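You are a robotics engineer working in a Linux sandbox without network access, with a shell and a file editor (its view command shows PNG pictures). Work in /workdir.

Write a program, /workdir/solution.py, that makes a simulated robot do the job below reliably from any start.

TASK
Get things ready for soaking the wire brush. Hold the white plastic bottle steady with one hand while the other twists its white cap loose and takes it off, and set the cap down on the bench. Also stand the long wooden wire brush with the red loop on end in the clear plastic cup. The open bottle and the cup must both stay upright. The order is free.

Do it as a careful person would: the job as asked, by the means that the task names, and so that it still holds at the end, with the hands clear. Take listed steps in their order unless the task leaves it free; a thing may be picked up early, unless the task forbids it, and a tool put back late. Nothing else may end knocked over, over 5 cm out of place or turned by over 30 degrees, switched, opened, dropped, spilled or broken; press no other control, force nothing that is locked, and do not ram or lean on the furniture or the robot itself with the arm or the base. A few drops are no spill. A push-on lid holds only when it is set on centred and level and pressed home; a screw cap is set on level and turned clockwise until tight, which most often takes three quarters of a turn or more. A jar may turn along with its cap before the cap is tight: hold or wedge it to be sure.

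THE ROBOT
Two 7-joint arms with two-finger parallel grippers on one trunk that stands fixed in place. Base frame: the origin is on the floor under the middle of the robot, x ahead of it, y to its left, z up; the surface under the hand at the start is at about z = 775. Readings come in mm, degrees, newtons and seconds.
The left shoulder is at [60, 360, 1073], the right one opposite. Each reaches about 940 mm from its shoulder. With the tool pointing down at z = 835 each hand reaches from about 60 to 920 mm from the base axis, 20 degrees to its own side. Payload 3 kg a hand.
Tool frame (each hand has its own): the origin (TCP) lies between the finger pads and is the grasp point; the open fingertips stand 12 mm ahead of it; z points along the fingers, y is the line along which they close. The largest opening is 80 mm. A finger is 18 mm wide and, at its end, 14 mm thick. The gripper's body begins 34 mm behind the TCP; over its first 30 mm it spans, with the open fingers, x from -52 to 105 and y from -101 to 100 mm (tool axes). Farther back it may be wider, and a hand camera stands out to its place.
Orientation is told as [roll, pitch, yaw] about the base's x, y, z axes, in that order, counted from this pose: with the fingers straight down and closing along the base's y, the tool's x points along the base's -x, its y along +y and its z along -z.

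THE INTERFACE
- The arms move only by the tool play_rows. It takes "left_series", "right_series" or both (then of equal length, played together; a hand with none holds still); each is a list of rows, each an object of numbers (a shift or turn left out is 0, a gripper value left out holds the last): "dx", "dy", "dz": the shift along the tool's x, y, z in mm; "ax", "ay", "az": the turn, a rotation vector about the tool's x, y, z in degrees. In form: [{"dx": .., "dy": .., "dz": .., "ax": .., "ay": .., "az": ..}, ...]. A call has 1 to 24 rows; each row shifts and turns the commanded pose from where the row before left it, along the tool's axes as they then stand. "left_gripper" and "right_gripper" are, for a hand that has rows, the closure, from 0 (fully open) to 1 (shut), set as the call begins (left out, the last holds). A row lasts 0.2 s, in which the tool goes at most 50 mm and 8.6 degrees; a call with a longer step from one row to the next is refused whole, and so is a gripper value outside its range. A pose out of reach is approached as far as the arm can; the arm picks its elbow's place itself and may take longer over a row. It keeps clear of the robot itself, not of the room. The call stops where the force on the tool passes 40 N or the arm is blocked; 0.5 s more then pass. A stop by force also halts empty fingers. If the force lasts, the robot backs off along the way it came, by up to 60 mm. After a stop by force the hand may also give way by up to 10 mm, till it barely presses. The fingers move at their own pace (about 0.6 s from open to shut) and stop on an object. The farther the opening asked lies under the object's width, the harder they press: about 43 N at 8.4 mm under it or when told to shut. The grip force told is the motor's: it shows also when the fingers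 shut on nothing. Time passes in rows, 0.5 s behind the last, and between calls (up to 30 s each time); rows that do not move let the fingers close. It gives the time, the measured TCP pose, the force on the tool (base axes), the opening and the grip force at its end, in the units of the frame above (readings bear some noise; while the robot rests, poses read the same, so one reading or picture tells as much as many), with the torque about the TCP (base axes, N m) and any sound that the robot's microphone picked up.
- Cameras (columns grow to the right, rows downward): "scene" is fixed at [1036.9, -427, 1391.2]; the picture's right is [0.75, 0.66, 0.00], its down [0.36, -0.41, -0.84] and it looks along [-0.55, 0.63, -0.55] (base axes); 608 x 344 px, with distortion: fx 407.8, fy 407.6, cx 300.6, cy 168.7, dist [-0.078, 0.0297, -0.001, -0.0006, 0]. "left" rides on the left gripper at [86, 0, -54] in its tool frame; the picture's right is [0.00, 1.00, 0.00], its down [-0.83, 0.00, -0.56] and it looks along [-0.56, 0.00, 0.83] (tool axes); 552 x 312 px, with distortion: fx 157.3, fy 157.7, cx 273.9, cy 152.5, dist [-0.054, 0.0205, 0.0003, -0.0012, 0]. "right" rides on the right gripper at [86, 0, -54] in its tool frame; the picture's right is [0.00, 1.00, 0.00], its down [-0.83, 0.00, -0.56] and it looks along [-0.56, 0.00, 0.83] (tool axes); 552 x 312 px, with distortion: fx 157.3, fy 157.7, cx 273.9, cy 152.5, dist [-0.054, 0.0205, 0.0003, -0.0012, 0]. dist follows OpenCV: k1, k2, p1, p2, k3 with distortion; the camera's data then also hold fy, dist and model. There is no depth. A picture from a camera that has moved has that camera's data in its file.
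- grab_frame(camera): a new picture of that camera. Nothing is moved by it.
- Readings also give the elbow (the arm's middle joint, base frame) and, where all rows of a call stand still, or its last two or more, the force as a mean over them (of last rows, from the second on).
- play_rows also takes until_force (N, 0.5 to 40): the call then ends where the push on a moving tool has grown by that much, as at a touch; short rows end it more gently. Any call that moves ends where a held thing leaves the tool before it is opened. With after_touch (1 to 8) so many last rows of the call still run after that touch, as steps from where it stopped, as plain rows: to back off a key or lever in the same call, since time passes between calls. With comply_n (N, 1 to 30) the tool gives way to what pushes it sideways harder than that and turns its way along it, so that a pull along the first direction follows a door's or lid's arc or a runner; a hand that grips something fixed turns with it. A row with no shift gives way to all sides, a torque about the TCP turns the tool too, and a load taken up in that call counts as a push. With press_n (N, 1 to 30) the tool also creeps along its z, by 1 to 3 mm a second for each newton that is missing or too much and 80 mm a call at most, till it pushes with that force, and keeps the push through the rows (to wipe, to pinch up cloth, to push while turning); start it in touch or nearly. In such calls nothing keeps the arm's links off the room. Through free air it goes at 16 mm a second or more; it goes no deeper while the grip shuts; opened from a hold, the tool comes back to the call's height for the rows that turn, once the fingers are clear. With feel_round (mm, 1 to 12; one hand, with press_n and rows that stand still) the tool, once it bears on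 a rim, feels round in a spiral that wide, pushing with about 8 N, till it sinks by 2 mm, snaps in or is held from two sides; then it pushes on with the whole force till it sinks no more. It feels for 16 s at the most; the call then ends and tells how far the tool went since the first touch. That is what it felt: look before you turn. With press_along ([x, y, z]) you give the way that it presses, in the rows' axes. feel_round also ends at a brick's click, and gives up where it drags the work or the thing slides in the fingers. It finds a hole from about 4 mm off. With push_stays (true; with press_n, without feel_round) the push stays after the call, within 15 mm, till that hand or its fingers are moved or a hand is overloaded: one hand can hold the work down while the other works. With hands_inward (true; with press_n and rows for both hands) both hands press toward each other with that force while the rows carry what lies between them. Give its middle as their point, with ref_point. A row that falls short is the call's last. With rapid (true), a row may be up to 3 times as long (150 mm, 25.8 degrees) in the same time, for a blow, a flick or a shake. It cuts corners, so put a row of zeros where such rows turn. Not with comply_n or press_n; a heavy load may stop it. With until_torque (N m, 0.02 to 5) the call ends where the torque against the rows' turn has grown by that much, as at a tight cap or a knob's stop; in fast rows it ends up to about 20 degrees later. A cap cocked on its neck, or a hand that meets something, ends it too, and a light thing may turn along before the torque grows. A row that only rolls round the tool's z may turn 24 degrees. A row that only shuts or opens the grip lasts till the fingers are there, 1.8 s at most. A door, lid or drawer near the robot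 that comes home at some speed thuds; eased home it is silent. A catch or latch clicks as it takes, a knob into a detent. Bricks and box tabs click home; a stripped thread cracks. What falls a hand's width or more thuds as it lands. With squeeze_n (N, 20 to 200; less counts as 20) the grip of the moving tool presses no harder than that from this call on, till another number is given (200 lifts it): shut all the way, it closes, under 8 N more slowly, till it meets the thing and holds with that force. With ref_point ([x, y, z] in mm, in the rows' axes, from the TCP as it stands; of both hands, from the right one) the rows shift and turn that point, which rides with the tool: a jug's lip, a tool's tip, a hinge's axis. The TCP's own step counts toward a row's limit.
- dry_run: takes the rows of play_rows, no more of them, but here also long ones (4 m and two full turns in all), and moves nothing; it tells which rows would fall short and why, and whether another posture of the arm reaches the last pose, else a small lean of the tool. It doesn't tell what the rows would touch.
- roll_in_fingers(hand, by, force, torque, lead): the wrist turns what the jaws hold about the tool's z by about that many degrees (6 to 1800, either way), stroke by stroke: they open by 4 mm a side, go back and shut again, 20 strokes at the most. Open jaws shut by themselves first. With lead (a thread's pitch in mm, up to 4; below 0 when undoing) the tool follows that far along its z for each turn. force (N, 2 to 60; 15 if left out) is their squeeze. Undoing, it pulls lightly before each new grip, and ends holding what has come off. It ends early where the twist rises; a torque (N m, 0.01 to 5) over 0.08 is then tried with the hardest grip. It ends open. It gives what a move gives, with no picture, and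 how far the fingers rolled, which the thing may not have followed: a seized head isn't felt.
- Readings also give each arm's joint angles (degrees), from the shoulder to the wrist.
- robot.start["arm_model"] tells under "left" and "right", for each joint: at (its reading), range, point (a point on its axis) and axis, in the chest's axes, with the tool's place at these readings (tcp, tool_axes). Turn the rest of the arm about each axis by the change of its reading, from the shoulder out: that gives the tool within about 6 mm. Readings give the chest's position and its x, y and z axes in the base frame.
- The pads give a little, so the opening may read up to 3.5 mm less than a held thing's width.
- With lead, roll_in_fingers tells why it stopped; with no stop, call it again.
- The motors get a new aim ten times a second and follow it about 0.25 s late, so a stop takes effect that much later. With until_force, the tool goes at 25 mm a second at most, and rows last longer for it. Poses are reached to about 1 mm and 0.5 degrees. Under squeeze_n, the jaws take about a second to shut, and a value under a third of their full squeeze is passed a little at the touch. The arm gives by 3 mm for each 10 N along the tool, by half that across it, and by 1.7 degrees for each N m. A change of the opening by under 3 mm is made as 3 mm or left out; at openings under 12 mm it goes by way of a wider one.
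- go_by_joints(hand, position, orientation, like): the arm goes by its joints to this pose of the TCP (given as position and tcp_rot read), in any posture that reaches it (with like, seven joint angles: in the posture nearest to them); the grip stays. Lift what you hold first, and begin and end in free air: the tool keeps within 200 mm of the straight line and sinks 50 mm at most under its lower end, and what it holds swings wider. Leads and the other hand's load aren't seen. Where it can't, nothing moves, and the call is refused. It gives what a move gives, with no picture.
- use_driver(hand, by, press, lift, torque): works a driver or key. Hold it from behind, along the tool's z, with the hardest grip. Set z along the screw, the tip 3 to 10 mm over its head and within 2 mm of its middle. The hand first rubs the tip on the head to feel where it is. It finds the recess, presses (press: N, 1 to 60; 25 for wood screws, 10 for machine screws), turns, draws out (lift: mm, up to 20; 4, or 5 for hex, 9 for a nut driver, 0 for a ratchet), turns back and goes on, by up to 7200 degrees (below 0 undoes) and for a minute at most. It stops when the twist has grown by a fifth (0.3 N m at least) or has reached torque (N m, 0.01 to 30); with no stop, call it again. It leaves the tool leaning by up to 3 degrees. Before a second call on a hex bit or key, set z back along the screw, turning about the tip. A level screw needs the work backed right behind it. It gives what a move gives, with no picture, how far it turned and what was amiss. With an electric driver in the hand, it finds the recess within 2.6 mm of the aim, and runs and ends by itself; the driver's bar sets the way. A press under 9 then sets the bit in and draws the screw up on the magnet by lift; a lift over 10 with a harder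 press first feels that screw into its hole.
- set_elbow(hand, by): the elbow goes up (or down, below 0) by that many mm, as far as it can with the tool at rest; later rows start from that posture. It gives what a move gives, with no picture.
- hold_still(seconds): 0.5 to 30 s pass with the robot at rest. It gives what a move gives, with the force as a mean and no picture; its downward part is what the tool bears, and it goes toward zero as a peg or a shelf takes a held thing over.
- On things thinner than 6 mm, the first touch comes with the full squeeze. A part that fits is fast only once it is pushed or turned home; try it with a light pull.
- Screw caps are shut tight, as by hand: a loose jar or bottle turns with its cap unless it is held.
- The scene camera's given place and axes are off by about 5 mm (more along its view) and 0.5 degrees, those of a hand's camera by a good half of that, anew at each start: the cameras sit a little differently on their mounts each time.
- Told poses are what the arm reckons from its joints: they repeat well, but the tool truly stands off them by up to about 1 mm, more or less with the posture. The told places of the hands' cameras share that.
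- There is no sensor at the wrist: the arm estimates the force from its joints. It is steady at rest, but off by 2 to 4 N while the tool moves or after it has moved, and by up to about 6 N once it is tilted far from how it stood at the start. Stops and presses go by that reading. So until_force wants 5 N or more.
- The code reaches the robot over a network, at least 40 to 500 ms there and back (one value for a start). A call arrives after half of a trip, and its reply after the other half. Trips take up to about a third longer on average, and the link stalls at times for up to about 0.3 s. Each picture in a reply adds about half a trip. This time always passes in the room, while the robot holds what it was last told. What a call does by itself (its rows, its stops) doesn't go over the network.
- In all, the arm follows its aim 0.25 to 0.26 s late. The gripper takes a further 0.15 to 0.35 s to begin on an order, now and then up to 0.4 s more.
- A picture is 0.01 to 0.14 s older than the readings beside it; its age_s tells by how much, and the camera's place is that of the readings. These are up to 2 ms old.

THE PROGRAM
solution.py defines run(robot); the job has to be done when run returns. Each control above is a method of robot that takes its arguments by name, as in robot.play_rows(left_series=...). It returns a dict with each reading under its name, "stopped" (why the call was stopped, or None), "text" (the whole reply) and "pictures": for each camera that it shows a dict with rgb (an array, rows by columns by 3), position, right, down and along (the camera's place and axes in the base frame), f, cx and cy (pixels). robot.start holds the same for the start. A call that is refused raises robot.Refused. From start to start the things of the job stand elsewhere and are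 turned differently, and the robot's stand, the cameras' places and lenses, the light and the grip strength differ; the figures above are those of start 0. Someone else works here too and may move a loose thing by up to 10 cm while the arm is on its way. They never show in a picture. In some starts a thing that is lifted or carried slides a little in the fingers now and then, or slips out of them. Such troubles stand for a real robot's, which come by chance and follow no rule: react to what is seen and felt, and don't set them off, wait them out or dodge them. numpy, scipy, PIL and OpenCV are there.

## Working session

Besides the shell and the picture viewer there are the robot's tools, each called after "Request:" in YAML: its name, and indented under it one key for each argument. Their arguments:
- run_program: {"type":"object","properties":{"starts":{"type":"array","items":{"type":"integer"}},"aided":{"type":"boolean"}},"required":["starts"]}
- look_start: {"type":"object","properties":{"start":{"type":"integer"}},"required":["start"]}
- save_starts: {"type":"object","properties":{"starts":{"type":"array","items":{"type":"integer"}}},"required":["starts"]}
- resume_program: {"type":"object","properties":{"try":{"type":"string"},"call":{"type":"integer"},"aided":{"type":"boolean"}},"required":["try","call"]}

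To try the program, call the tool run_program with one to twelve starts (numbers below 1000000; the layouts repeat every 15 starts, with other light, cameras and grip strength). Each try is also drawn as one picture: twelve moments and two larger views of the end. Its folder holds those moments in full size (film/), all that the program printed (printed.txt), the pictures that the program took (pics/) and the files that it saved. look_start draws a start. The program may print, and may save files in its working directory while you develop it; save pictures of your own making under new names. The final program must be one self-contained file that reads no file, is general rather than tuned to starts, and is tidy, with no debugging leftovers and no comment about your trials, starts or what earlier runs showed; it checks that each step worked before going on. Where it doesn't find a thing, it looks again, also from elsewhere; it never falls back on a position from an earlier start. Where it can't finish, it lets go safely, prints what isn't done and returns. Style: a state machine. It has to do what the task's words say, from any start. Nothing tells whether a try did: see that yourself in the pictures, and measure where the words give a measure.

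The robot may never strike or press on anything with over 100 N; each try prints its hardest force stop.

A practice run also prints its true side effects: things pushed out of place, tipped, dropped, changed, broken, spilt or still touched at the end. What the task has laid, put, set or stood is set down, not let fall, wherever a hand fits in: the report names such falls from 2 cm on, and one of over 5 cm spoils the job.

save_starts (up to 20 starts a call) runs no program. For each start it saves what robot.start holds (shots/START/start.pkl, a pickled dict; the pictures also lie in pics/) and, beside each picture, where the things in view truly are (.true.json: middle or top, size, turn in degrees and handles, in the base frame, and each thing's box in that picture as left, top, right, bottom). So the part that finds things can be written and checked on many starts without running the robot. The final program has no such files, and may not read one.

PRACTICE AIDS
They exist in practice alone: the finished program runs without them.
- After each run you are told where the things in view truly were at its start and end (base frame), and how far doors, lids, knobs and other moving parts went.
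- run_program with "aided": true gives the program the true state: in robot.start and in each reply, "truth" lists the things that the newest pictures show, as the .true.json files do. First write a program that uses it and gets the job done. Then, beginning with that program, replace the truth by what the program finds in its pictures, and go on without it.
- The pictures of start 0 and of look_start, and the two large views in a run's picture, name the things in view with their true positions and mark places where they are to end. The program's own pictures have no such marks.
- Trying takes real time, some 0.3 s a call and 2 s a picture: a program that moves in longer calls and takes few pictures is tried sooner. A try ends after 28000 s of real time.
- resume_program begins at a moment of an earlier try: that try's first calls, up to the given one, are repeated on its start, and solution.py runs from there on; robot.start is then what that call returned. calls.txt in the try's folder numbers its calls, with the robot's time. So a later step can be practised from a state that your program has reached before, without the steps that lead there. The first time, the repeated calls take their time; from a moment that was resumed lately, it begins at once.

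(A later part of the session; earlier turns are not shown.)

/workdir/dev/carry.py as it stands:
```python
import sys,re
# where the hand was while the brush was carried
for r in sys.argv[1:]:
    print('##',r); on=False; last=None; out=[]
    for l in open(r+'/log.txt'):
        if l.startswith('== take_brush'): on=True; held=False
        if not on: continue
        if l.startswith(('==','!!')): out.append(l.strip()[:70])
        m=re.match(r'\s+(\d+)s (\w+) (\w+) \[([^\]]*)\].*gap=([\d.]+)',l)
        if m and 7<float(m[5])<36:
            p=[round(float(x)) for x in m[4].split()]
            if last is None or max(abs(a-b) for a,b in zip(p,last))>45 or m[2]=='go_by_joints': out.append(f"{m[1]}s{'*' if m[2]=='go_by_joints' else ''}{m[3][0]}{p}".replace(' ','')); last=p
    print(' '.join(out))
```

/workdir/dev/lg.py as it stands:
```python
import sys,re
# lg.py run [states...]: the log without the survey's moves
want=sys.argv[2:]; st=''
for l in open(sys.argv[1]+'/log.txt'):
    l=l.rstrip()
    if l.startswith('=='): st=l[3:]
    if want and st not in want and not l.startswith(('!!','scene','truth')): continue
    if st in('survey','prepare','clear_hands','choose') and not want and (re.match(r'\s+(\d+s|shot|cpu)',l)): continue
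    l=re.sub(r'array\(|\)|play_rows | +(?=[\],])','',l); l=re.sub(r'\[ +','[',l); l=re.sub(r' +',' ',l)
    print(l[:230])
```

```bash
cd /workdir; python dev/carry.py runs/033_*; grep -h refine runs/033_*/log.txt; python dev/lg.py runs/033_start13 | grep -v "^ *[0-9]*s \|shot\|cpu" | cut -c1-200 | head -150; cat tmp/mc/brush_[01].txt | sort -n
```

```text
## runs/033_start12
== take_brush 370sr[766,-27,789] 379sr[762,-32,889] 382sr[763,-32,974] == choose == pass_brush 388sr[607,-56,972] 409sl[584,39,1075] == choose == stand_brush 422sl[616,65,1124] 435sl[616,64,1054] 440sl[616,64,999] 447sl[616,65,952] == clear_hands == survey == choose == finish
## runs/033_start13
== take_brush !! the brush isn't seen where it was == back_off == clear_hands == survey == choose == take_brush !! the cup is 65 mm from where it was == back_off == clear_hands == survey == choose == take_brush !! the brush isn't seen where it was == back_off == clear_hands == survey == choose == finish
## runs/033_start7
== take_brush !! the brush isn't seen where it was == back_off == clear_hands == survey == choose == take_brush 324sl[733,11,790] 332sl[735,8,890] 335sl[735,9,973] == choose == stand_brush 340sl[597,-112,1120] 352sl[606,-103,1053] 357sl[605,-104,996] 364sl[606,-104,950] == clear_hands == survey == choose == finish
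    refine (array([539.6, -10.7, 775. ]), np.float64(0.3660922833306697)) from [539.8 -10.4 775. ] truth [539.0, -9.0, 854.0]
    refine (array([610.7,  60.3, 775. ]), np.float64(0.42393029254077147)) from [607.   60.8 775. ] truth [609.0, 60.0, 854.0]
    refine (array([524.8,  48.7, 775. ]), np.float64(0.424913650601597)) from [525.3  47.9 775. ] truth [525.0, 47.0, 854.0]
== prepare
== survey
 round bottle [590. 70.2] 0.43
 round cup [705. -31.5] 0.44
 fit_brush [796.7 48.9 775.] score 0.24 centre [796.7 48.9 786.] truth [803.0, 54.0, 786.0] turn [0. 0. -1.6] tipshift [2.7 0.8 0.]
 fit_brush [909.2 -336.1 775.] score 0.14 centre [909.2 -336.1 786.] truth [803.0, 54.0, 786.0] turn [0. 0. -2.8] tipshift [6.4 0. 0.]
 fit_brush [961.3 -335.5 775.] score 0.16 centre [961.3 -335.5 786.] truth [803.0, 54.0, 786.0] turn [0. 0. 2.5] tipshift [-9. 8.8 0.]
scene [590. 70.2 775.] [705. -31.5 775.] None ([796.7, 48.9, 775.], 88 False
truth [595.0, 76.0, 854.0] [707.0, -27.0, 830.0] [595.0, 76.0, 928.0] [803.0, 54.0, 786.0]
== choose
== hold_bottle
 route left merit 26 [] [[502.3, 77.9, 1100.], [502.3, 77.9, 923.], [552.1, 73.6, 868.], [582., 70.9, 868.]] yaw -5 q [-91.5 -39.2 127.1 127.4 -141.2 31.3 -170.7]
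 round bottle [595.5 74.8] 0.41 [0.04, 0.46]
 round cup [706.2 -30.8] 0.44 [0.23, 0.57]
 round bottle [595.2 74.] 0.37 [0.08, 0.46]
 round cup [706.2 -31.5] 0.33 [0.1, 0.57]
 round bottle [595.5 74.5] 0.38 [0.15, 0.46]
 round cup [706.2 -31.] 0.37 [0.14, 0.58]
 round bottle [595.2 73.8] 0.37 [0.18, 0.47]
 round cup [706.5 -31.] 0.26 [-0.01, 0.59]
 round bottle [595.8 73.8] 0.30 [0.07, 0.46]
 round cup [706.5 -30.2] 0.38 [0.15, 0.59]
 round bottle [595.5 73.5] 0.30 [0.09, 0.46]
 round cup [706.5 -30.8] 0.34 [0.02, 0.6]
 round bottle [594.8 73.] 0.29 [0.1, 0.46]
 round cup [706.5 -30.5] 0.35 [0.06, 0.6]
 round bottle [596.5 74.2] 0.22 [0.04, 0.39]
 round cup [706.8 -30.] 0.34 [0.03, 0.59]
 round bottle [596.8 74.5] 0.23 [0.05, 0.41]
 round cup [706.5 -30.8] 0.35 [0.04, 0.6]
 round bottle [602. 71.8] 0.23 [0.04, 0.43]
!! the bottle isn't seen where it was
== back_off
== clear_hands
== survey
 round bottle [595.8 66.] 0.42
 round cup [705. -31.5] 0.44
 fit_brush [796.2 49. 775.] score 0.25 centre [796.2 49. 786.] truth [803.0, 54.0, 786.0] turn [0. 0. -0.9] tipshift [0.9 0.9 0.]
 fit_brush [909.7 -321.5 775.] score 0.14 centre [909.7 -321.5 786.] truth [803.0, 54.0, 786.0] turn [0. 0. -1.1] tipshift [0. 3.7 0.]
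 fit_brush [962. -334.3 775.] score 0.15 centre [962. -334.3 786.] truth [803.0, 54.0, 786.0] turn [0. 0. 13.3] tipshift [-29. 28.2 0.]
scene [595.8 66. 775.] [705. -31.5 775.] None ([796.2, 49., 775.], 89 False
truth [600.0, 72.0, 854.0] [707.0, -27.0, 830.0] [600.0, 72.0, 928.0] [803.0, 54.0, 786.0]
== choose
== hold_bottle
 route left merit 21 [] [[510.7, 88.8, 1100.], [510.7, 88.8, 923.], [559., 75.8, 868.], [588., 68.1, 868.]] yaw -15 q [31.2 23.1 0.9 131.3 -157.3 46. -190.6]
 round bottle [600.8 72.] 0.41 [0.06, 0.46]
 round cup [707.2 -30.5] 0.40 [0.15, 0.57]
 round bottle [600.5 71.] 0.38 [0.06, 0.46]
 round cup [707. -30.8] 0.35 [0.05, 0.57]
 round bottle [600.8 70.8] 0.35 [0.08, 0.46]
 round cup [707.2 -30.5] 0.39 [0.13, 0.58]
 round bottle [600.5 70.8] 0.34 [0.12, 0.46]
 round cup [707.2 -30.8] 0.31 [-0.01, 0.58]
 round bottle [600.2 71.5] 0.24 [0.03, 0.46]
 round cup [707.2 -30.5] 0.38 [0.11, 0.58]
 round bottle [600.8 68.8] 0.26 [0.05, 0.46]
 round cup [707.8 -30.] 0.32 [0.03, 0.58]
 round bottle [600.2 69.] 0.28 [0.06, 0.46]
 round cup [707.2 -30.5] 0.34 [0.02, 0.59]
 round bottle [600.8 73.8] 0.19 [0.04, 0.41]
 round cup [707.2 -30.2] 0.37 [0.07, 0.6]
 round bottle [607.8 67.5] 0.21 [0.03, 0.42]
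!! the bottle isn't seen where it was
== back_off
== clear_hands
== survey
 round bottle [600.8 60.] 0.41
 round cup [705.2 -30.8] 0.40
 fit_brush [796.7 48.6 775.] score 0.25 centre [796.7 48.6 786.] truth [803.0, 54.0, 786.0] turn [0. 0. -1.9] tipshift [3.1 0.4 0.]
 fit_brush [909.2 -334.3 775.] score 0.14 centre [909.2 -334.3 786.] truth [803.0, 54.0, 786.0] turn [0. 0. 2.5] tipshift [-6.9 -7.3 0.]
 fit_brush [962. -336.7 775.] score 0.15 centre [962. -336.7 786.] truth [803.0, 54.0, 786.0] turn [0. 0. 2.2] tipshift [-7.8 10.5 0.]
 round bottle [602.8 61.2] 0.47
 round cup [705.2 -31.] 0.37
 fit_brush [796.9 49.2 775.] score 0.24 centre [796.9 49.2 786.] truth [803.0, 54.0, 786.0] turn [0. 0. -1.7] tipshift [3. 1. 0.]
 fit_brush [961.3 -335.8 775.] score 0.15 centre [961.3 -335.8 786.] truth [803.0, 54.0, 786.0] turn [0. 0. 2.5] tipshift [-6.1 2.6 0.]
 fit_brush [910.6 -335.1 775.] score 0.11 centre [910.6 -335.1 786.] truth [803.0, 54.0, 786.0] turn [0. 0. -4.] tipshift [13. -7.4 0.]
 round bottle [603. 60.8] 0.45
 round cup [705.2 -31.] 0.42
 fit_brush [796.5 48.3 775.] score 0.24 centre [796.5 48.3 786.] truth [803.0, 54.0, 786.0] turn [0. 0. -1.6] tipshift [2.4 0.1 0.]
 fit_brush [961.2 -334.7 775.] score 0.14 centre [961.2 -334.7 786.] truth [803.0, 54.0, 786.0] turn [0. 0. 2.6] tipshift [-6.3 3.8 0.]
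 fit_brush [908. -323.7 775.] score 0.10 centre [908. -323.7 786.] truth [803.0, 54.0, 786.0] turn [0. 0. 1.7] tipshift [0.4 -1.6 0.]
scene [603. 60.8 775.] [705.2 -31. 775.] None ([796.5, 48.3, 775.], 88 False
truth [606.0, 66.0, 854.0] [707.0, -27.0, 830.0] [606.0, 66.0, 928.0] [803.0, 54.0, 786.0]
== choose
== hold_bottle
 route right merit 14 [] [[546.4, -6.7, 1100.], [546.4, -6.7, 923.], [578.6, 31.6, 868.], [597.9, 54.6, 868.]] yaw 50 q [34. 31.9 1.7 115.3 158.2 38.4 -168.6]
 round bottle [594.2 67.5] 0.43 [0.47, 0.05]
!! the bottle is 11 mm from where it was
== back_off
== clear_hands
== survey
 round bottle [601.2 60.] 0.41
 round cup [700. -34.5] 0.40
 fit_brush [797.3 48.9 775.] score 0.25 centre [797.3 48.9 786.] truth [803.0, 54.0, 786.0] turn [0. 0. -2.1] tipshift [4.1 0.6 0.]
 fit_brush [908.5 -334.5 775.] score 0.14 centre [908.5 -334.5 786.] truth [803.0, 54.0, 786.0] turn [0. 0. -2.5] tipshift [5.3 1.6 0.]
 fit_brush [961.4 -334.5 775.] score 0.16 centre [961.4 -334.5 786.] truth [803.0, 54.0, 786.0] turn [0. 0. 2.5] tipshift [-9. 9.9 0.]
 round bottle [602.5 61.2] 0.47
 round cup [705. -30.5] 0.37
 fit_brush [797.2 49. 775.] score 0.23 centre [797.2 49. 786.] truth [803.0, 54.0, 786.0] turn [0. 0. -1.7] tipshift [3.4 0.8 0.]
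 fit_brush [961. -334.4 775.] score 0.15 centre [961. -334.4 786.] truth [803.0, 54.0, 786.0] turn [0. 0. 2.8] tipshift [-6.8 4.2 0.]
 fit_brush [910.9 -323.7 775.] score 0.12 centre [910.9 -323.7 786.] truth [803.0, 54.0, 786.0] turn [0. 0. -6.8] tipshift [18.3 4.8 0.]
 round bottle [602.8 61.] 0.45
 round cup [705. -31.5] 0.41
 fit_brush [797.1 48.4 775.] score 0.23 centre [797.1 48.4 786.] truth [803.0, 54.0, 786.0] turn [0. 0. -2.] tipshift [3.8 0.1 0.]
 fit_brush [960.8 -334.2 775.] score 0.14 centre [960.8 -334.2 786.] truth [803.0, 54.0, 786.0] turn [0. 0. 3.] tipshift [-7.4 4.6 0.]
 fit_brush [906.7 -325.2 775.] score 0.10 centre [906.7 -325.2 786.] truth [803.0, 54.0, 786.0] turn [0. 0. 2.7] tipshift [-2.7 -3.6 0.]
scene [602.8 61. 775.] None None ([797.1, 48.4, 775.], 88 False
truth [606.0, 66.0, 854.0] [707.0, -27.0, 830.0] [606.0, 66.0, 928.0] [803.0, 54.0, 786.0]
== choose
== hold_bottle
 route left merit 21 [] [[517.7, 83.8, 1100.], [517.7, 83.8, 923.], [566., 70.8, 868.], [595., 63.1, 868.]] yaw -15 q [34.1 24.1 -1.9 129.5 -157. 44.9 -189.9]
 round bottle [606.5 66.5] 0.40 [0.05, 0.44]
 round bottle [606.5 66.] 0.36 [0.06, 0.44]
 round bottle [606.2 65.5] 0.33 [0.05, 0.44]
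 round bottle [606.2 65.5] 0.33 [0.11, 0.44]
 round bottle [607. 62.2] 0.23 [0.04, 0.44]
 round bottle [606.4 64.9] 0.24 [0.05, 0.44]
 round bottle [605.9 63.4] 0.26 [0.07, 0.44]
 round bottle [606.6 67.9] 0.18 [0.04, 0.4]
 round bottle [610.1 61.1] 0.21 [0.0, 0.44]
 q [6.3 26.6 24.8 130.3 -158. 49.1 -200.8]
== unscrew
 route right merit 28 [] [[607., 60.8, 1100.], [607., 60.8, 979.], [607., 60.8, 934.], [607., 60.8, 934.]] yaw -160 q [44. 33. -7.7 92.3 5.1 55.1 -165.4]
 refine ([610.7, 60.3, 775.], np.float64(0.42393029254077147 from [607. 60.8 775.] truth [609.0, 60.0, 854.0]
 q [51.6 33.8 -16.8 92.4 11.2 55.2 -98.9]
 q [50.5 33.8 -15.5 92.1 10.7 55.5 -98.9]
 q [51.1 33.6 -16.3 92.4 11.1 55.5 -98.9]
 q [52.1 33.8 -17.4 92.3 11.7 55.6 -99.2]
== release_bottle
!! go_by_joints was refused: it found no way there; nothing moved
== clear_hands
== survey
 round bottle [603.2 54.8] 0.43
 round cup [698.8 -34.8] 0.48
 fit_brush [796. 47.9 775.] score 0.22 centre [796. 47.9 786.] truth [803.0, 54.0, 786.0] turn [0. 0. -1.] tipshift [3.8 -0.2 0.]
 fit_brush [962.7 -337.9 775.] score 0.10 centre [962.7 -337.9 786.] truth [803.0, 54.0, 786.0] turn [0. 0. 14.] tipshift [-29.5 22.2 0.]
 fit_brush [921.5 -395. 775.] score 0.08 centre [921.5 -395. 786.] truth [803.0, 54.0, 786.0] turn [0. 0. -11.9] tipshift [-26.4 1.7 0.]
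scene [603.2 54.8 775.] [698.8 -34.8 775.] None ([796., 47.9, 775.], 89 False
truth [609.0, 60.0, 854.0] [707.0, -27.0, 830.0] [398.0, -480.0, 1175.0] [803.0, 54.0, 786.0]
== choose
== set_cap_down
 round bottle [602.2 50.5] 0.22 [0.27, 0.21]
 round cup [681. -28.] 0.29 [0.3, 0.23]
 round bottle [601.5 50.2] 0.23 [0.27, 0.18]
 round cup [682.5 -29.] 0.28 [0.3, 0.21]
 round bottle [601.8 49.8] 0.23 [0.26, 0.14]
 round cup [681. -29.8] 0.27 [0.28, 0.16]
 round bottle [610.2 40.] 0.23 [0.26, 0.11]
 round cup [647.5 10.5] 0.27 [0.32, 0.07]
 round bottle [607.5 42.5] 0.25 [0.28, 0.02]
0 0 OK  3s take@30f0#0[1s]
1 1 OK  3s take@14f0#0[1s]
2 2 OK  9s take@-68f0#0[1s]
3 3 OK  59s bottle33#5[49s] push@-60#3[8s] take@-69f0#0[0s]
4 4 OK  35s take@-8f0#0[7s]
5 5 OK  18s take@-68f0#0[1s]
6 6 OK  3s take@84f1#0[2s]
7 7 OK  47s push@-84#6[45s] take@-69f1#0[1s]
8 8 OK  2s take@84f1#0[1s]
9 9 OK  2s take@-68f0#0[1s]
10 10 OK  12s take@-8f0#2[11s]
11 11 OK  11s push@2#3[9s] take@14f0#0[1s]
12 12 OK  4s take@84f0#2[3s]
13 13 OK  10s drag@30#7[6s] take@30f0#2[2s]
14 14 OK  2s take@30f1#0[1s]
15 0 OK  1s take@30f0#0[1s]
16 1 OK  1s take@3f0#0[1s]
17 2 OK  1s take@-69f0#0[1s]
18 3 BAD 24s NONE[24s]
19 4 OK  6s push@-84#1[5s] take@-68f1#0[1s]
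20 5 OK  2s take@-68f1#0[2s]
21 6 OK  95s push@2#6[94s] take@3f1#0[1s]
22 7 OK  15s push@-84#1[13s] take@-68f0#0[2s]
23 8 OK  1s take@84f1#0[1s]
24 9 OK  3s take@-8f0#0[3s]
25 10 OK  2s take@-8f0#2[2s]
26 11 OK  9s take@84f1#2[9s]
27 12 OK  1s take@60f1#0[1s]
28 13 OK  5s drag@60#4[4s] take@72f1#0[1s]
29 14 OK  1s take@-68f1#0[1s]
30 0 OK  1s take@3f0#0[1s]
31 1 OK  30s push@2#1[29s] take@-68f0#0[1s]
32 2 OK  1s take@-68f1#0[1s]
33 3 OK  6s push@-60#3[5s] take@-8f0#0[1s]
34 4 OK  10s push@-60#1[9s] take@-69f0#0[1s]
35 5 OK  2s take@-68f1#0[2s]
36 6 OK  1s take@84f1#0[1s]
37 7 OK  1s take@14f0#0[1s]
38 8 OK  2s take@30f1#0[2s]
39 9 BAD 19s NONE[19s]
40 10 OK  11s take@-8f0#2[11s]
41 11 OK  6s take@84f1#2[6s]
42 12 OK  1s take@14f1#0[1s]
43 13 OK  4s drag@30#4[3s] take@30f1#0[1s]
44 14 OK  21s push@-60#1[19s] take@-68f0#0[1s]
45 0 OK  1s take@3f0#0[1s]
46 1 OK  57s drag@60#7[36s] push@2#1[20s] take@14f1#0[1s]
47 2 OK  10s push@-84#3[10s] take@-69f1#0[1s]
48 3 BAD 9s NONE[9s]
49 4 OK  1s take@-68f1#0[1s]
50 5 OK  7s push@-84#1[6s] take@-68f1#0[1s]
51 6 BAD 75s NONE[75s]
52 7 OK  1s take@-69f1#0[1s]
53 8 OK  15s drag@84#7[13s] take@84f1#0[1s]
54 9 OK  93s push@2#6[92s] take@-68f0#0[1s]
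55 10 OK  23s drag@-68#4[22s] take@-68f0#0[1s]
56 11 OK  24s push@2#6[23s] take@30f0#0[1s]
57 12 OK  2s take@30f1#0[2s]
58 13 BAD 6s NONE[6s]
59 14 OK  9s drag@-103#4[8s] take@-69f1#0[1s]
60 0 OK  1s take@30f0#0[1s]
61 1 BAD 77s NONE[77s]
62 2 OK  1s take@-68f0#0[1s]
63 3 BAD 8s NONE[8s]
64 4 OK  4s take@-68f1#0[4s]
65 5 OK  1s take@-69f1#0[1s]
66 6 OK  1s take@84f1#0[1s]
67 7 OK  1s take@-8f0#0[1s]
68 8 OK  18s push@25#6[17s] take@-8f0#0[1s]
69 9 BAD 65s NONE[65s]
70 10 OK  4s take@-68f0#0[4s]
71 11 OK  117s bottle33#5[105s] push@2#3[11s] take@84f1#0[1s]
72 12 OK  1s take@72f0#0[1s]
73 13 OK  1s take@84f1#0[1s]
74 14 OK  1s take@-68f1#0[1s]
75 0 OK  1s take@30f0#0[1s]
76 1 OK  1s take@-69f0#0[1s]
77 2 OK  1s take@-68f0#0[1s]
78 3 BAD 8s NONE[8s]
79 4 OK  1s take@-68f1#0[1s]
80 5 OK  27s drag@-103#4[26s] take@-69f0#0[1s]
81 6 OK  12s push@78#1[11s] take@84f1#0[1s]
82 7 OK  1s take@-68f1#0[1s]
83 8 OK  1s take@84f1#0[1s]
84 9 OK  1s take@-68f0#0[1s]
85 10 OK  1s take@30f1#0[1s]
86 11 OK  3s take@84f0#2[3s]
87 12 OK  1s take@60f1#0[1s]
88 13 OK  1s take@72f1#0[1s]
89 14 BAD 32s NONE[32s]
```

```bash
cd /workdir && wc -l src/*.py && cat src/10_geometry.py src/20_view.py src/30_round.py
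```

```text
   82 src/10_geometry.py
  145 src/20_view.py
   87 src/30_round.py
   91 src/40_brush.py
  197 src/50_room.py
  106 src/60_arm.py
  425 src/65_plan.py
  197 src/70_hand.py
  518 src/80_job.py
 1848 total
"""Open the white bottle with two hands and stand the wire brush in the clear cup.

Units are mm, degrees and newtons; places are in the robot's base frame.
"""
import itertools
from collections import Counter, namedtuple
from enum import Enum, auto

import cv2
import numpy as np
from scipy import ndimage
from scipy.interpolate import CubicSpline
from scipy.spatial import cKDTree
from scipy.spatial.transform import Rotation

BENCH = 775.0
BENCH_MIDDLE, BENCH_SPAN = np.array([660.0, 0.0, BENCH]), 400  # the square that is searched
UP = np.array([0.0, 0.0, 1.0])
DOWN = np.diag([-1.0, 1.0, -1.0])  # tool axes with the fingers straight down
TRUNK_RADIUS = 40.0
SIDE = {"left": 1, "right": -1}


# ---------------------------------------------------------------- geometry

Pose = namedtuple("Pose", "p R")


def turn(axis, degrees):
    """Rotation matrices about a unit vector, or about "x", "y" or "z"."""
    if isinstance(axis, str):
        axis = np.eye(3)["xyz".index(axis)]
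    return Rotation.from_rotvec(np.radians(np.asarray(degrees, float))[..., None] * axis).as_matrix()


def angle_between(Ra, Rb):
    return np.degrees(Rotation.from_matrix(Ra.T @ Rb).magnitude())


def place(pose, points):
    return np.asarray(points, float) @ pose.R.T + pose.p


def compose(a, b):
    return Pose(place(a, b.p), a.R @ b.R)


def inverse(pose):
    return Pose(-pose.R.T @ pose.p, pose.R.T)


def shifted(pose, by):
    return Pose(pose.p + by, pose.R)


def raised(pose, by):
    return shifted(pose, by * UP)


def at_height(xy, z):
    return np.array([xy[0], xy[1], z], float)


def heading(degrees):
    return turn("z", degrees)[..., 0]


def distance(a, b):
    return float(np.linalg.norm(np.asarray(a)[:2] - np.asarray(b)[:2]))


def ring(radius, z, count=48):
    return radius * heading(np.linspace(0, 360, count, endpoint=False)) + z * UP


def box_points(low, high, step):
    """Points on the faces of a box."""
    axes = [np.linspace(a, b, max(2, int(np.ceil((b - a) / step)) + 1)) for a, b in zip(low, high)]
    grid = np.stack(np.meshgrid(*axes, indexing="ij"), -1).reshape(-1, 3)
    return grid[(np.isclose(grid, low) | np.isclose(grid, high)).any(1)]


# ---------------------------------------------------------------- pictures

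def blur(image, sigma):
    return cv2.GaussianBlur(image, (0, 0), sigma)


def ramp(value, low, high):
    return np.clip((value - low) / (high - low), 0, 1).astype(np.float32)


def sample(image, uv):
    """Bilinear values of an image at any array of pixel places."""
    flat = np.asarray(uv, np.float32).reshape(-1, 2)
    count = len(flat)
    flat = np.pad(flat, ((0, -count % 1024), (0, 0))).reshape(-1, 1024, 2)
    values = cv2.remap(image, flat, None, cv2.INTER_LINEAR, borderMode=cv2.BORDER_CONSTANT)
    return values.reshape(-1, *image.shape[2:])[:count].reshape(uv.shape[:-1] + image.shape[2:])


def convex_mask(shape, corners):
    """A mask of the convex hull of these (column, row) places."""
    mask = np.zeros(shape, np.uint8)
    if len(corners):
        hull = cv2.convexHull(np.round(np.clip(corners, -1e4, 1e4) * 8).astype(np.int32))
        cv2.fillConvexPoly(mask, hull, 1, shift=3)
    return mask > 0


class View:
    """A picture, its camera and the colour cues drawn from it."""

    def __init__(self, picture, tool=None, gap=None, mount_error=np.zeros(3)):
        self.tool, self.gap = tool, gap
        self.origin = np.array(picture["position"], float)
        self.axes = Rotation.from_matrix([picture[k] for k in ("right", "down", "along")]).as_matrix()
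        self.focal = np.array([picture["f"], picture.get("fy", picture["f"])])
        self.centre = np.array([picture["cx"], picture["cy"]])
        self.dist = np.array(picture.get("dist", np.zeros(5)), float)
        self.log_rgb = np.log(blur(np.asarray(picture["rgb"], np.float32), 0.6) + 12)
        self.light = self.log_rgb.mean(2)
        self.open = np.ones(self.light.shape, np.float32)
        if tool is not None:
            self.origin = self.origin + tool.R @ mount_error
            self._mask_hand()
        self.open[:2] = self.open[-2:] = self.open[:, :2] = self.open[:, -2:] = 0
        self._read_colours()

    def _mask_hand(self):
        half = self.gap / 2
        parts = [((-20, -95, -60), (21, 95, -33))]
        for s in (1, -1):
            parts += [((-10, s * half, -7), (10, s * (half + 15), 13)),
                      ((-11, s * (half + 8), -34), (11, s * (half + 28), -5))]
        for a, b in parts:
            uv = self.project(place(self.tool, box_points(np.minimum(a, b), np.maximum(a, b), 12)))
            self.open[convex_mask(self.open.shape, uv)] = 0

    def hide(self, spheres):
        """Leave out what these spheres (x, y, z, radius) cover; those of no radius outline one body."""
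        balls, body = spheres[spheres[:, 3] > 0], spheres[spheres[:, 3] == 0, :3]
        round_shape = np.vstack([ring(1, 0, 8), ring(0.7, 0.7, 6), ring(0.7, -0.7, 6), UP, -UP])
        for points in [ball[:3] + (ball[3] + 5) * round_shape for ball in balls] + [body]:
            ahead = (points - self.origin) @ self.axes[2] > 20
            self.open[convex_mask(self.open.shape, self.project(points[ahead]))] = 0

    def _read_colours(self):
        """Cues are judged against the wood in the same picture, which cancels the light."""
        r, g, b = self.log_rgb.transpose(2, 0, 1)
        warmth, rosy = r - b, r - g
        wood = (warmth > 0.3) & (warmth < 1.1) & (rosy > 0.15 * warmth) & (rosy < 0.55 * warmth)
        wood &= (self.open > 0) & (self.light > np.percentile(self.light, 50))
        wood_warmth = np.percentile(warmth[wood], 65) if wood.sum() > 500 else 0.6
        wood_light = np.median(self.light[wood]) if wood.sum() > 500 else 5.1
        self.warmth = warmth / wood_warmth
        self.shade = self.light - wood_light
        tint = 3 * (g - 0.55 * r - 0.45 * b)
        self.pallor = 1 - np.sqrt(self.warmth ** 2 + tint ** 2 + np.minimum(self.shade + 0.1, 0) ** 2)
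        self.pallor = np.maximum(self.pallor, -0.2).astype(np.float32)
        self.white = ramp(self.pallor, 0.5, 0.75)
        self.dark = ramp(self.shade, -0.5, -0.8)
        self.red = ramp(rosy - 0.3 * np.maximum(g - b, 0), 0.2, 0.6)
        self.yellow = ramp(g - b - 1.5 * np.abs(rosy), 0.3, 0.7)
        self.wood = (ramp(self.warmth, 0.5, 0.65) * ramp(self.shade, -0.8, -0.6)
                     * (1 - self.red) * (1 - self.yellow))

    def detail(self, points):
        """Pixels to the mm at these points."""
        return self.focal[0] / np.maximum(np.linalg.norm(points - self.origin, axis=-1), 50)

    def project(self, points):
        q = (np.asarray(points, float) - self.origin) @ self.axes.T
        x, y = (np.clip(q[..., i] / np.maximum(q[..., 2], 1.0), -4, 4) for i in (0, 1))
        k1, k2, p1, p2, k3 = self.dist
        r2 = x * x + y * y
        gain = 1 + r2 * (k1 + r2 * (k2 + r2 * k3))
        u = x * gain + 2 * p1 * x * y + p2 * (r2 + 2 * x * x)
        v = y * gain + p1 * (r2 + 2 * y * y) + 2 * p2 * x * y
        return np.stack([u, v], -1) * self.focal + self.centre

    def covered_by(self, blocks):
        """A mask of the pixels that show any of these blocks."""
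        mask = np.zeros(self.open.shape, bool)
        for block in blocks:
            mask |= convex_mask(mask.shape, self.project(block.corners()))
        return mask

    def read(self, cue, points):
        """A cue at these points, and whether the camera has them in its picture."""
        uv = self.project(points)
        return sample(getattr(self, cue), uv), sample(self.open, uv) > 0.99


def find_mount_error(views):
    """How far a hand camera sits off its told place, from the dark pads on the white fingers."""
    along = np.linspace(0.1, 0.9, 9)[:, None]
    corner, tip, heel = np.array([[9.6, 8.7, -5.5], [9.6, 8.7, 12.0], [-7.9, 8.7, -5.5]])
    seam = np.vstack([corner + along * (tip - corner), corner + along * (heel - corner)])

    def contrast(errors):
        total = 0
        for view, s in itertools.product(views, (1, -1)):
            points = (seam + [0, view.gap / 2, 0]) * [1, s, 1] - errors[:, None]
            uv = view.project(place(view.tool, points))
            bright = np.exp(view.light)
            outer, inner = (sample(bright, uv + [k * s * 1.5, 0]) for k in (1, -1))
            total = total + ((outer - inner) / (np.mean(outer + inner, 1, keepdims=True) + 20)).mean(1)
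        return total / (2 * len(views))

    best = np.zeros(3)
    for span, count in ((7.0, 21), (1.0, 11), (0.25, 11)):
        steps = np.linspace(-span, span, count)
        errors = best + np.array(list(itertools.product(steps, repeat=3)))
        scores = contrast(errors)
        best = errors[scores.argmax()]
    return best, scores.max()


def mean_cue(views, cue, points):
    """A cue at these points, averaged over the views that show them; near views count more."""
    total = weights = 0
    for view in views:
        values, seen = view.read(cue, points)
        weight = seen * view.detail(points) ** 2
        total, weights = total + weight * values, weights + weight
    return (total / (weights + 0.01)).astype(np.float32)

# ---------------------------------------------------------------- finding round things

# parts: convex profiles as (radius, height over the foot); contrast: its pallor against the bench;
# enough: the outline score from which it counts as found
Round = namedtuple("Round", "name parts contrast enough")
BOTTLE_BODY = [(37.5, 1), (37.5, 97), (14, 137)]
BOTTLE = Round("bottle", [BOTTLE_BODY, [(17, 145), (17, 161)]], 0.5, 0.38)
OPEN_BOTTLE = Round("bottle", [BOTTLE_BODY, [(14, 143), (14, 158)]], 0.5, 0.38)
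CUP = Round("cup", [[(29, 1), (39, 110)]], 0.2, 0.42)
CAP = Round("cap", [[(17, 1), (17, 16)]], 0.5, 0.52)
CANISTER_LID = Round("canister", [[(22.5, 42), (22.5, 52)]], 0.5, 0.22)


def outline(view, feet, profile, per_leg):
    """Closed pixel outlines of a convex round body that stands on each of these feet."""
    radius, height = np.array(profile, float).T
    away = view.origin - feet
    reach = np.hypot(away[:, :1], away[:, 1:2]) + 1e-6
    over = away[:, 2:] - height
    slope = -np.diff(radius) / np.diff(height)
    graze = np.arccos(np.clip((radius[:-1] - slope * over[:, :-1]) / reach, -1, 1))
    corners = np.hstack([np.pi * (over[:, :1] < 0), graze, np.pi * (over[:, -1:] > 0)])
    nodes = np.arange(2 * len(radius))
    steps = np.linspace(0, nodes[-1], nodes[-1] * per_leg + 1)
    blend = np.maximum(1 - np.abs(np.r_[steps[:0:-1], steps] - nodes[:, None]), 0)
    angle = np.repeat(corners, 2, 1)[:, 1:-1] @ blend * np.r_[-np.ones(len(steps) - 1), np.ones(len(steps))]
    angle += np.arctan2(away[:, 1:2], away[:, :1])
    r, z = np.repeat(radius, 2) @ blend, np.repeat(height, 2) @ blend
    return view.project(feet[:, None] + np.stack([r * np.cos(angle), r * np.sin(angle), z + 0 * angle], -1))


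def outline_score(views, thing, feet, spread, per_leg):
    """How well the thing's outline parts pale from less pale, about 0 to 1, at each foot."""
    found = seen = 0
    for view in views:
        gap = np.maximum(spread * view.detail(feet + 60 * UP), 1.3)
        uv = np.concatenate([np.stack([o[:, :-1], o[:, 1:]]) for o in
                             (outline(view, feet, part, per_leg) for part in thing.parts)], 2)
        middle, edge = uv.mean(0), uv[1] - uv[0]
        length = np.linalg.norm(edge, axis=-1) + 1e-6
        outward = edge[..., ::-1] * [-1, 1] * (gap[:, None] / length)[..., None]
        step = sample(view.pallor, middle - outward) - sample(view.pallor, middle + outward)
        weight = length / length.sum(1, keepdims=True) * (sample(view.open, middle + outward) > 0.99)
        found = found + (weight * np.tanh(step / thing.contrast)).sum(1)
        seen = seen + weight.sum(1)
    return found / (seen + 0.3)


def square_grid(centre, span, step):
    steps = np.arange(-span, span + step / 2, step)
    return centre + np.array([(x, y, 0) for x in steps for y in steps])


def refine_round(views, thing, foot):
    for span, step, spread in ((10, 2.5, 3.5), (3, 0.75, 0), (1, 0.25, 0)):
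        feet = square_grid(foot, span, step)
        scores = outline_score(views, thing, feet, spread, 14)
        foot = feet[scores.argmax()]
    return foot, scores.max()


def peaks(points, scores, count, apart):
    """Indices of the best points that keep a distance from each other."""
    scores, picked = scores.copy(), []
    while len(picked) < count and np.isfinite(scores).any():
        picked.append(scores.argmax())
        scores[np.linalg.norm(points - points[picked[-1]], axis=1) < apart] = -np.inf
    return picked


def find_round(views, thing, feet):
    """The foot point of a round thing that stands near any of these, or None."""
    if not len(feet):
        return None
    scores = outline_score(views, thing, feet, 7, 6)
    foot, score = max((refine_round(views, thing, feet[i]) for i in peaks(feet, scores, 4, 25)), key=lambda f: f[1])
    return foot if score > thing.enough else None


def score_near(views, thing, foot, within=5):
    return outline_score(views, thing, square_grid(foot, within, 1), 0, 14).max()


def shows_round(views, thing, foot, within=5):
    """Whether any view bears out that the thing stands at this foot."""
    return any(score_near([view], thing, foot, within) > 0.6 * thing.enough for view in views)
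```

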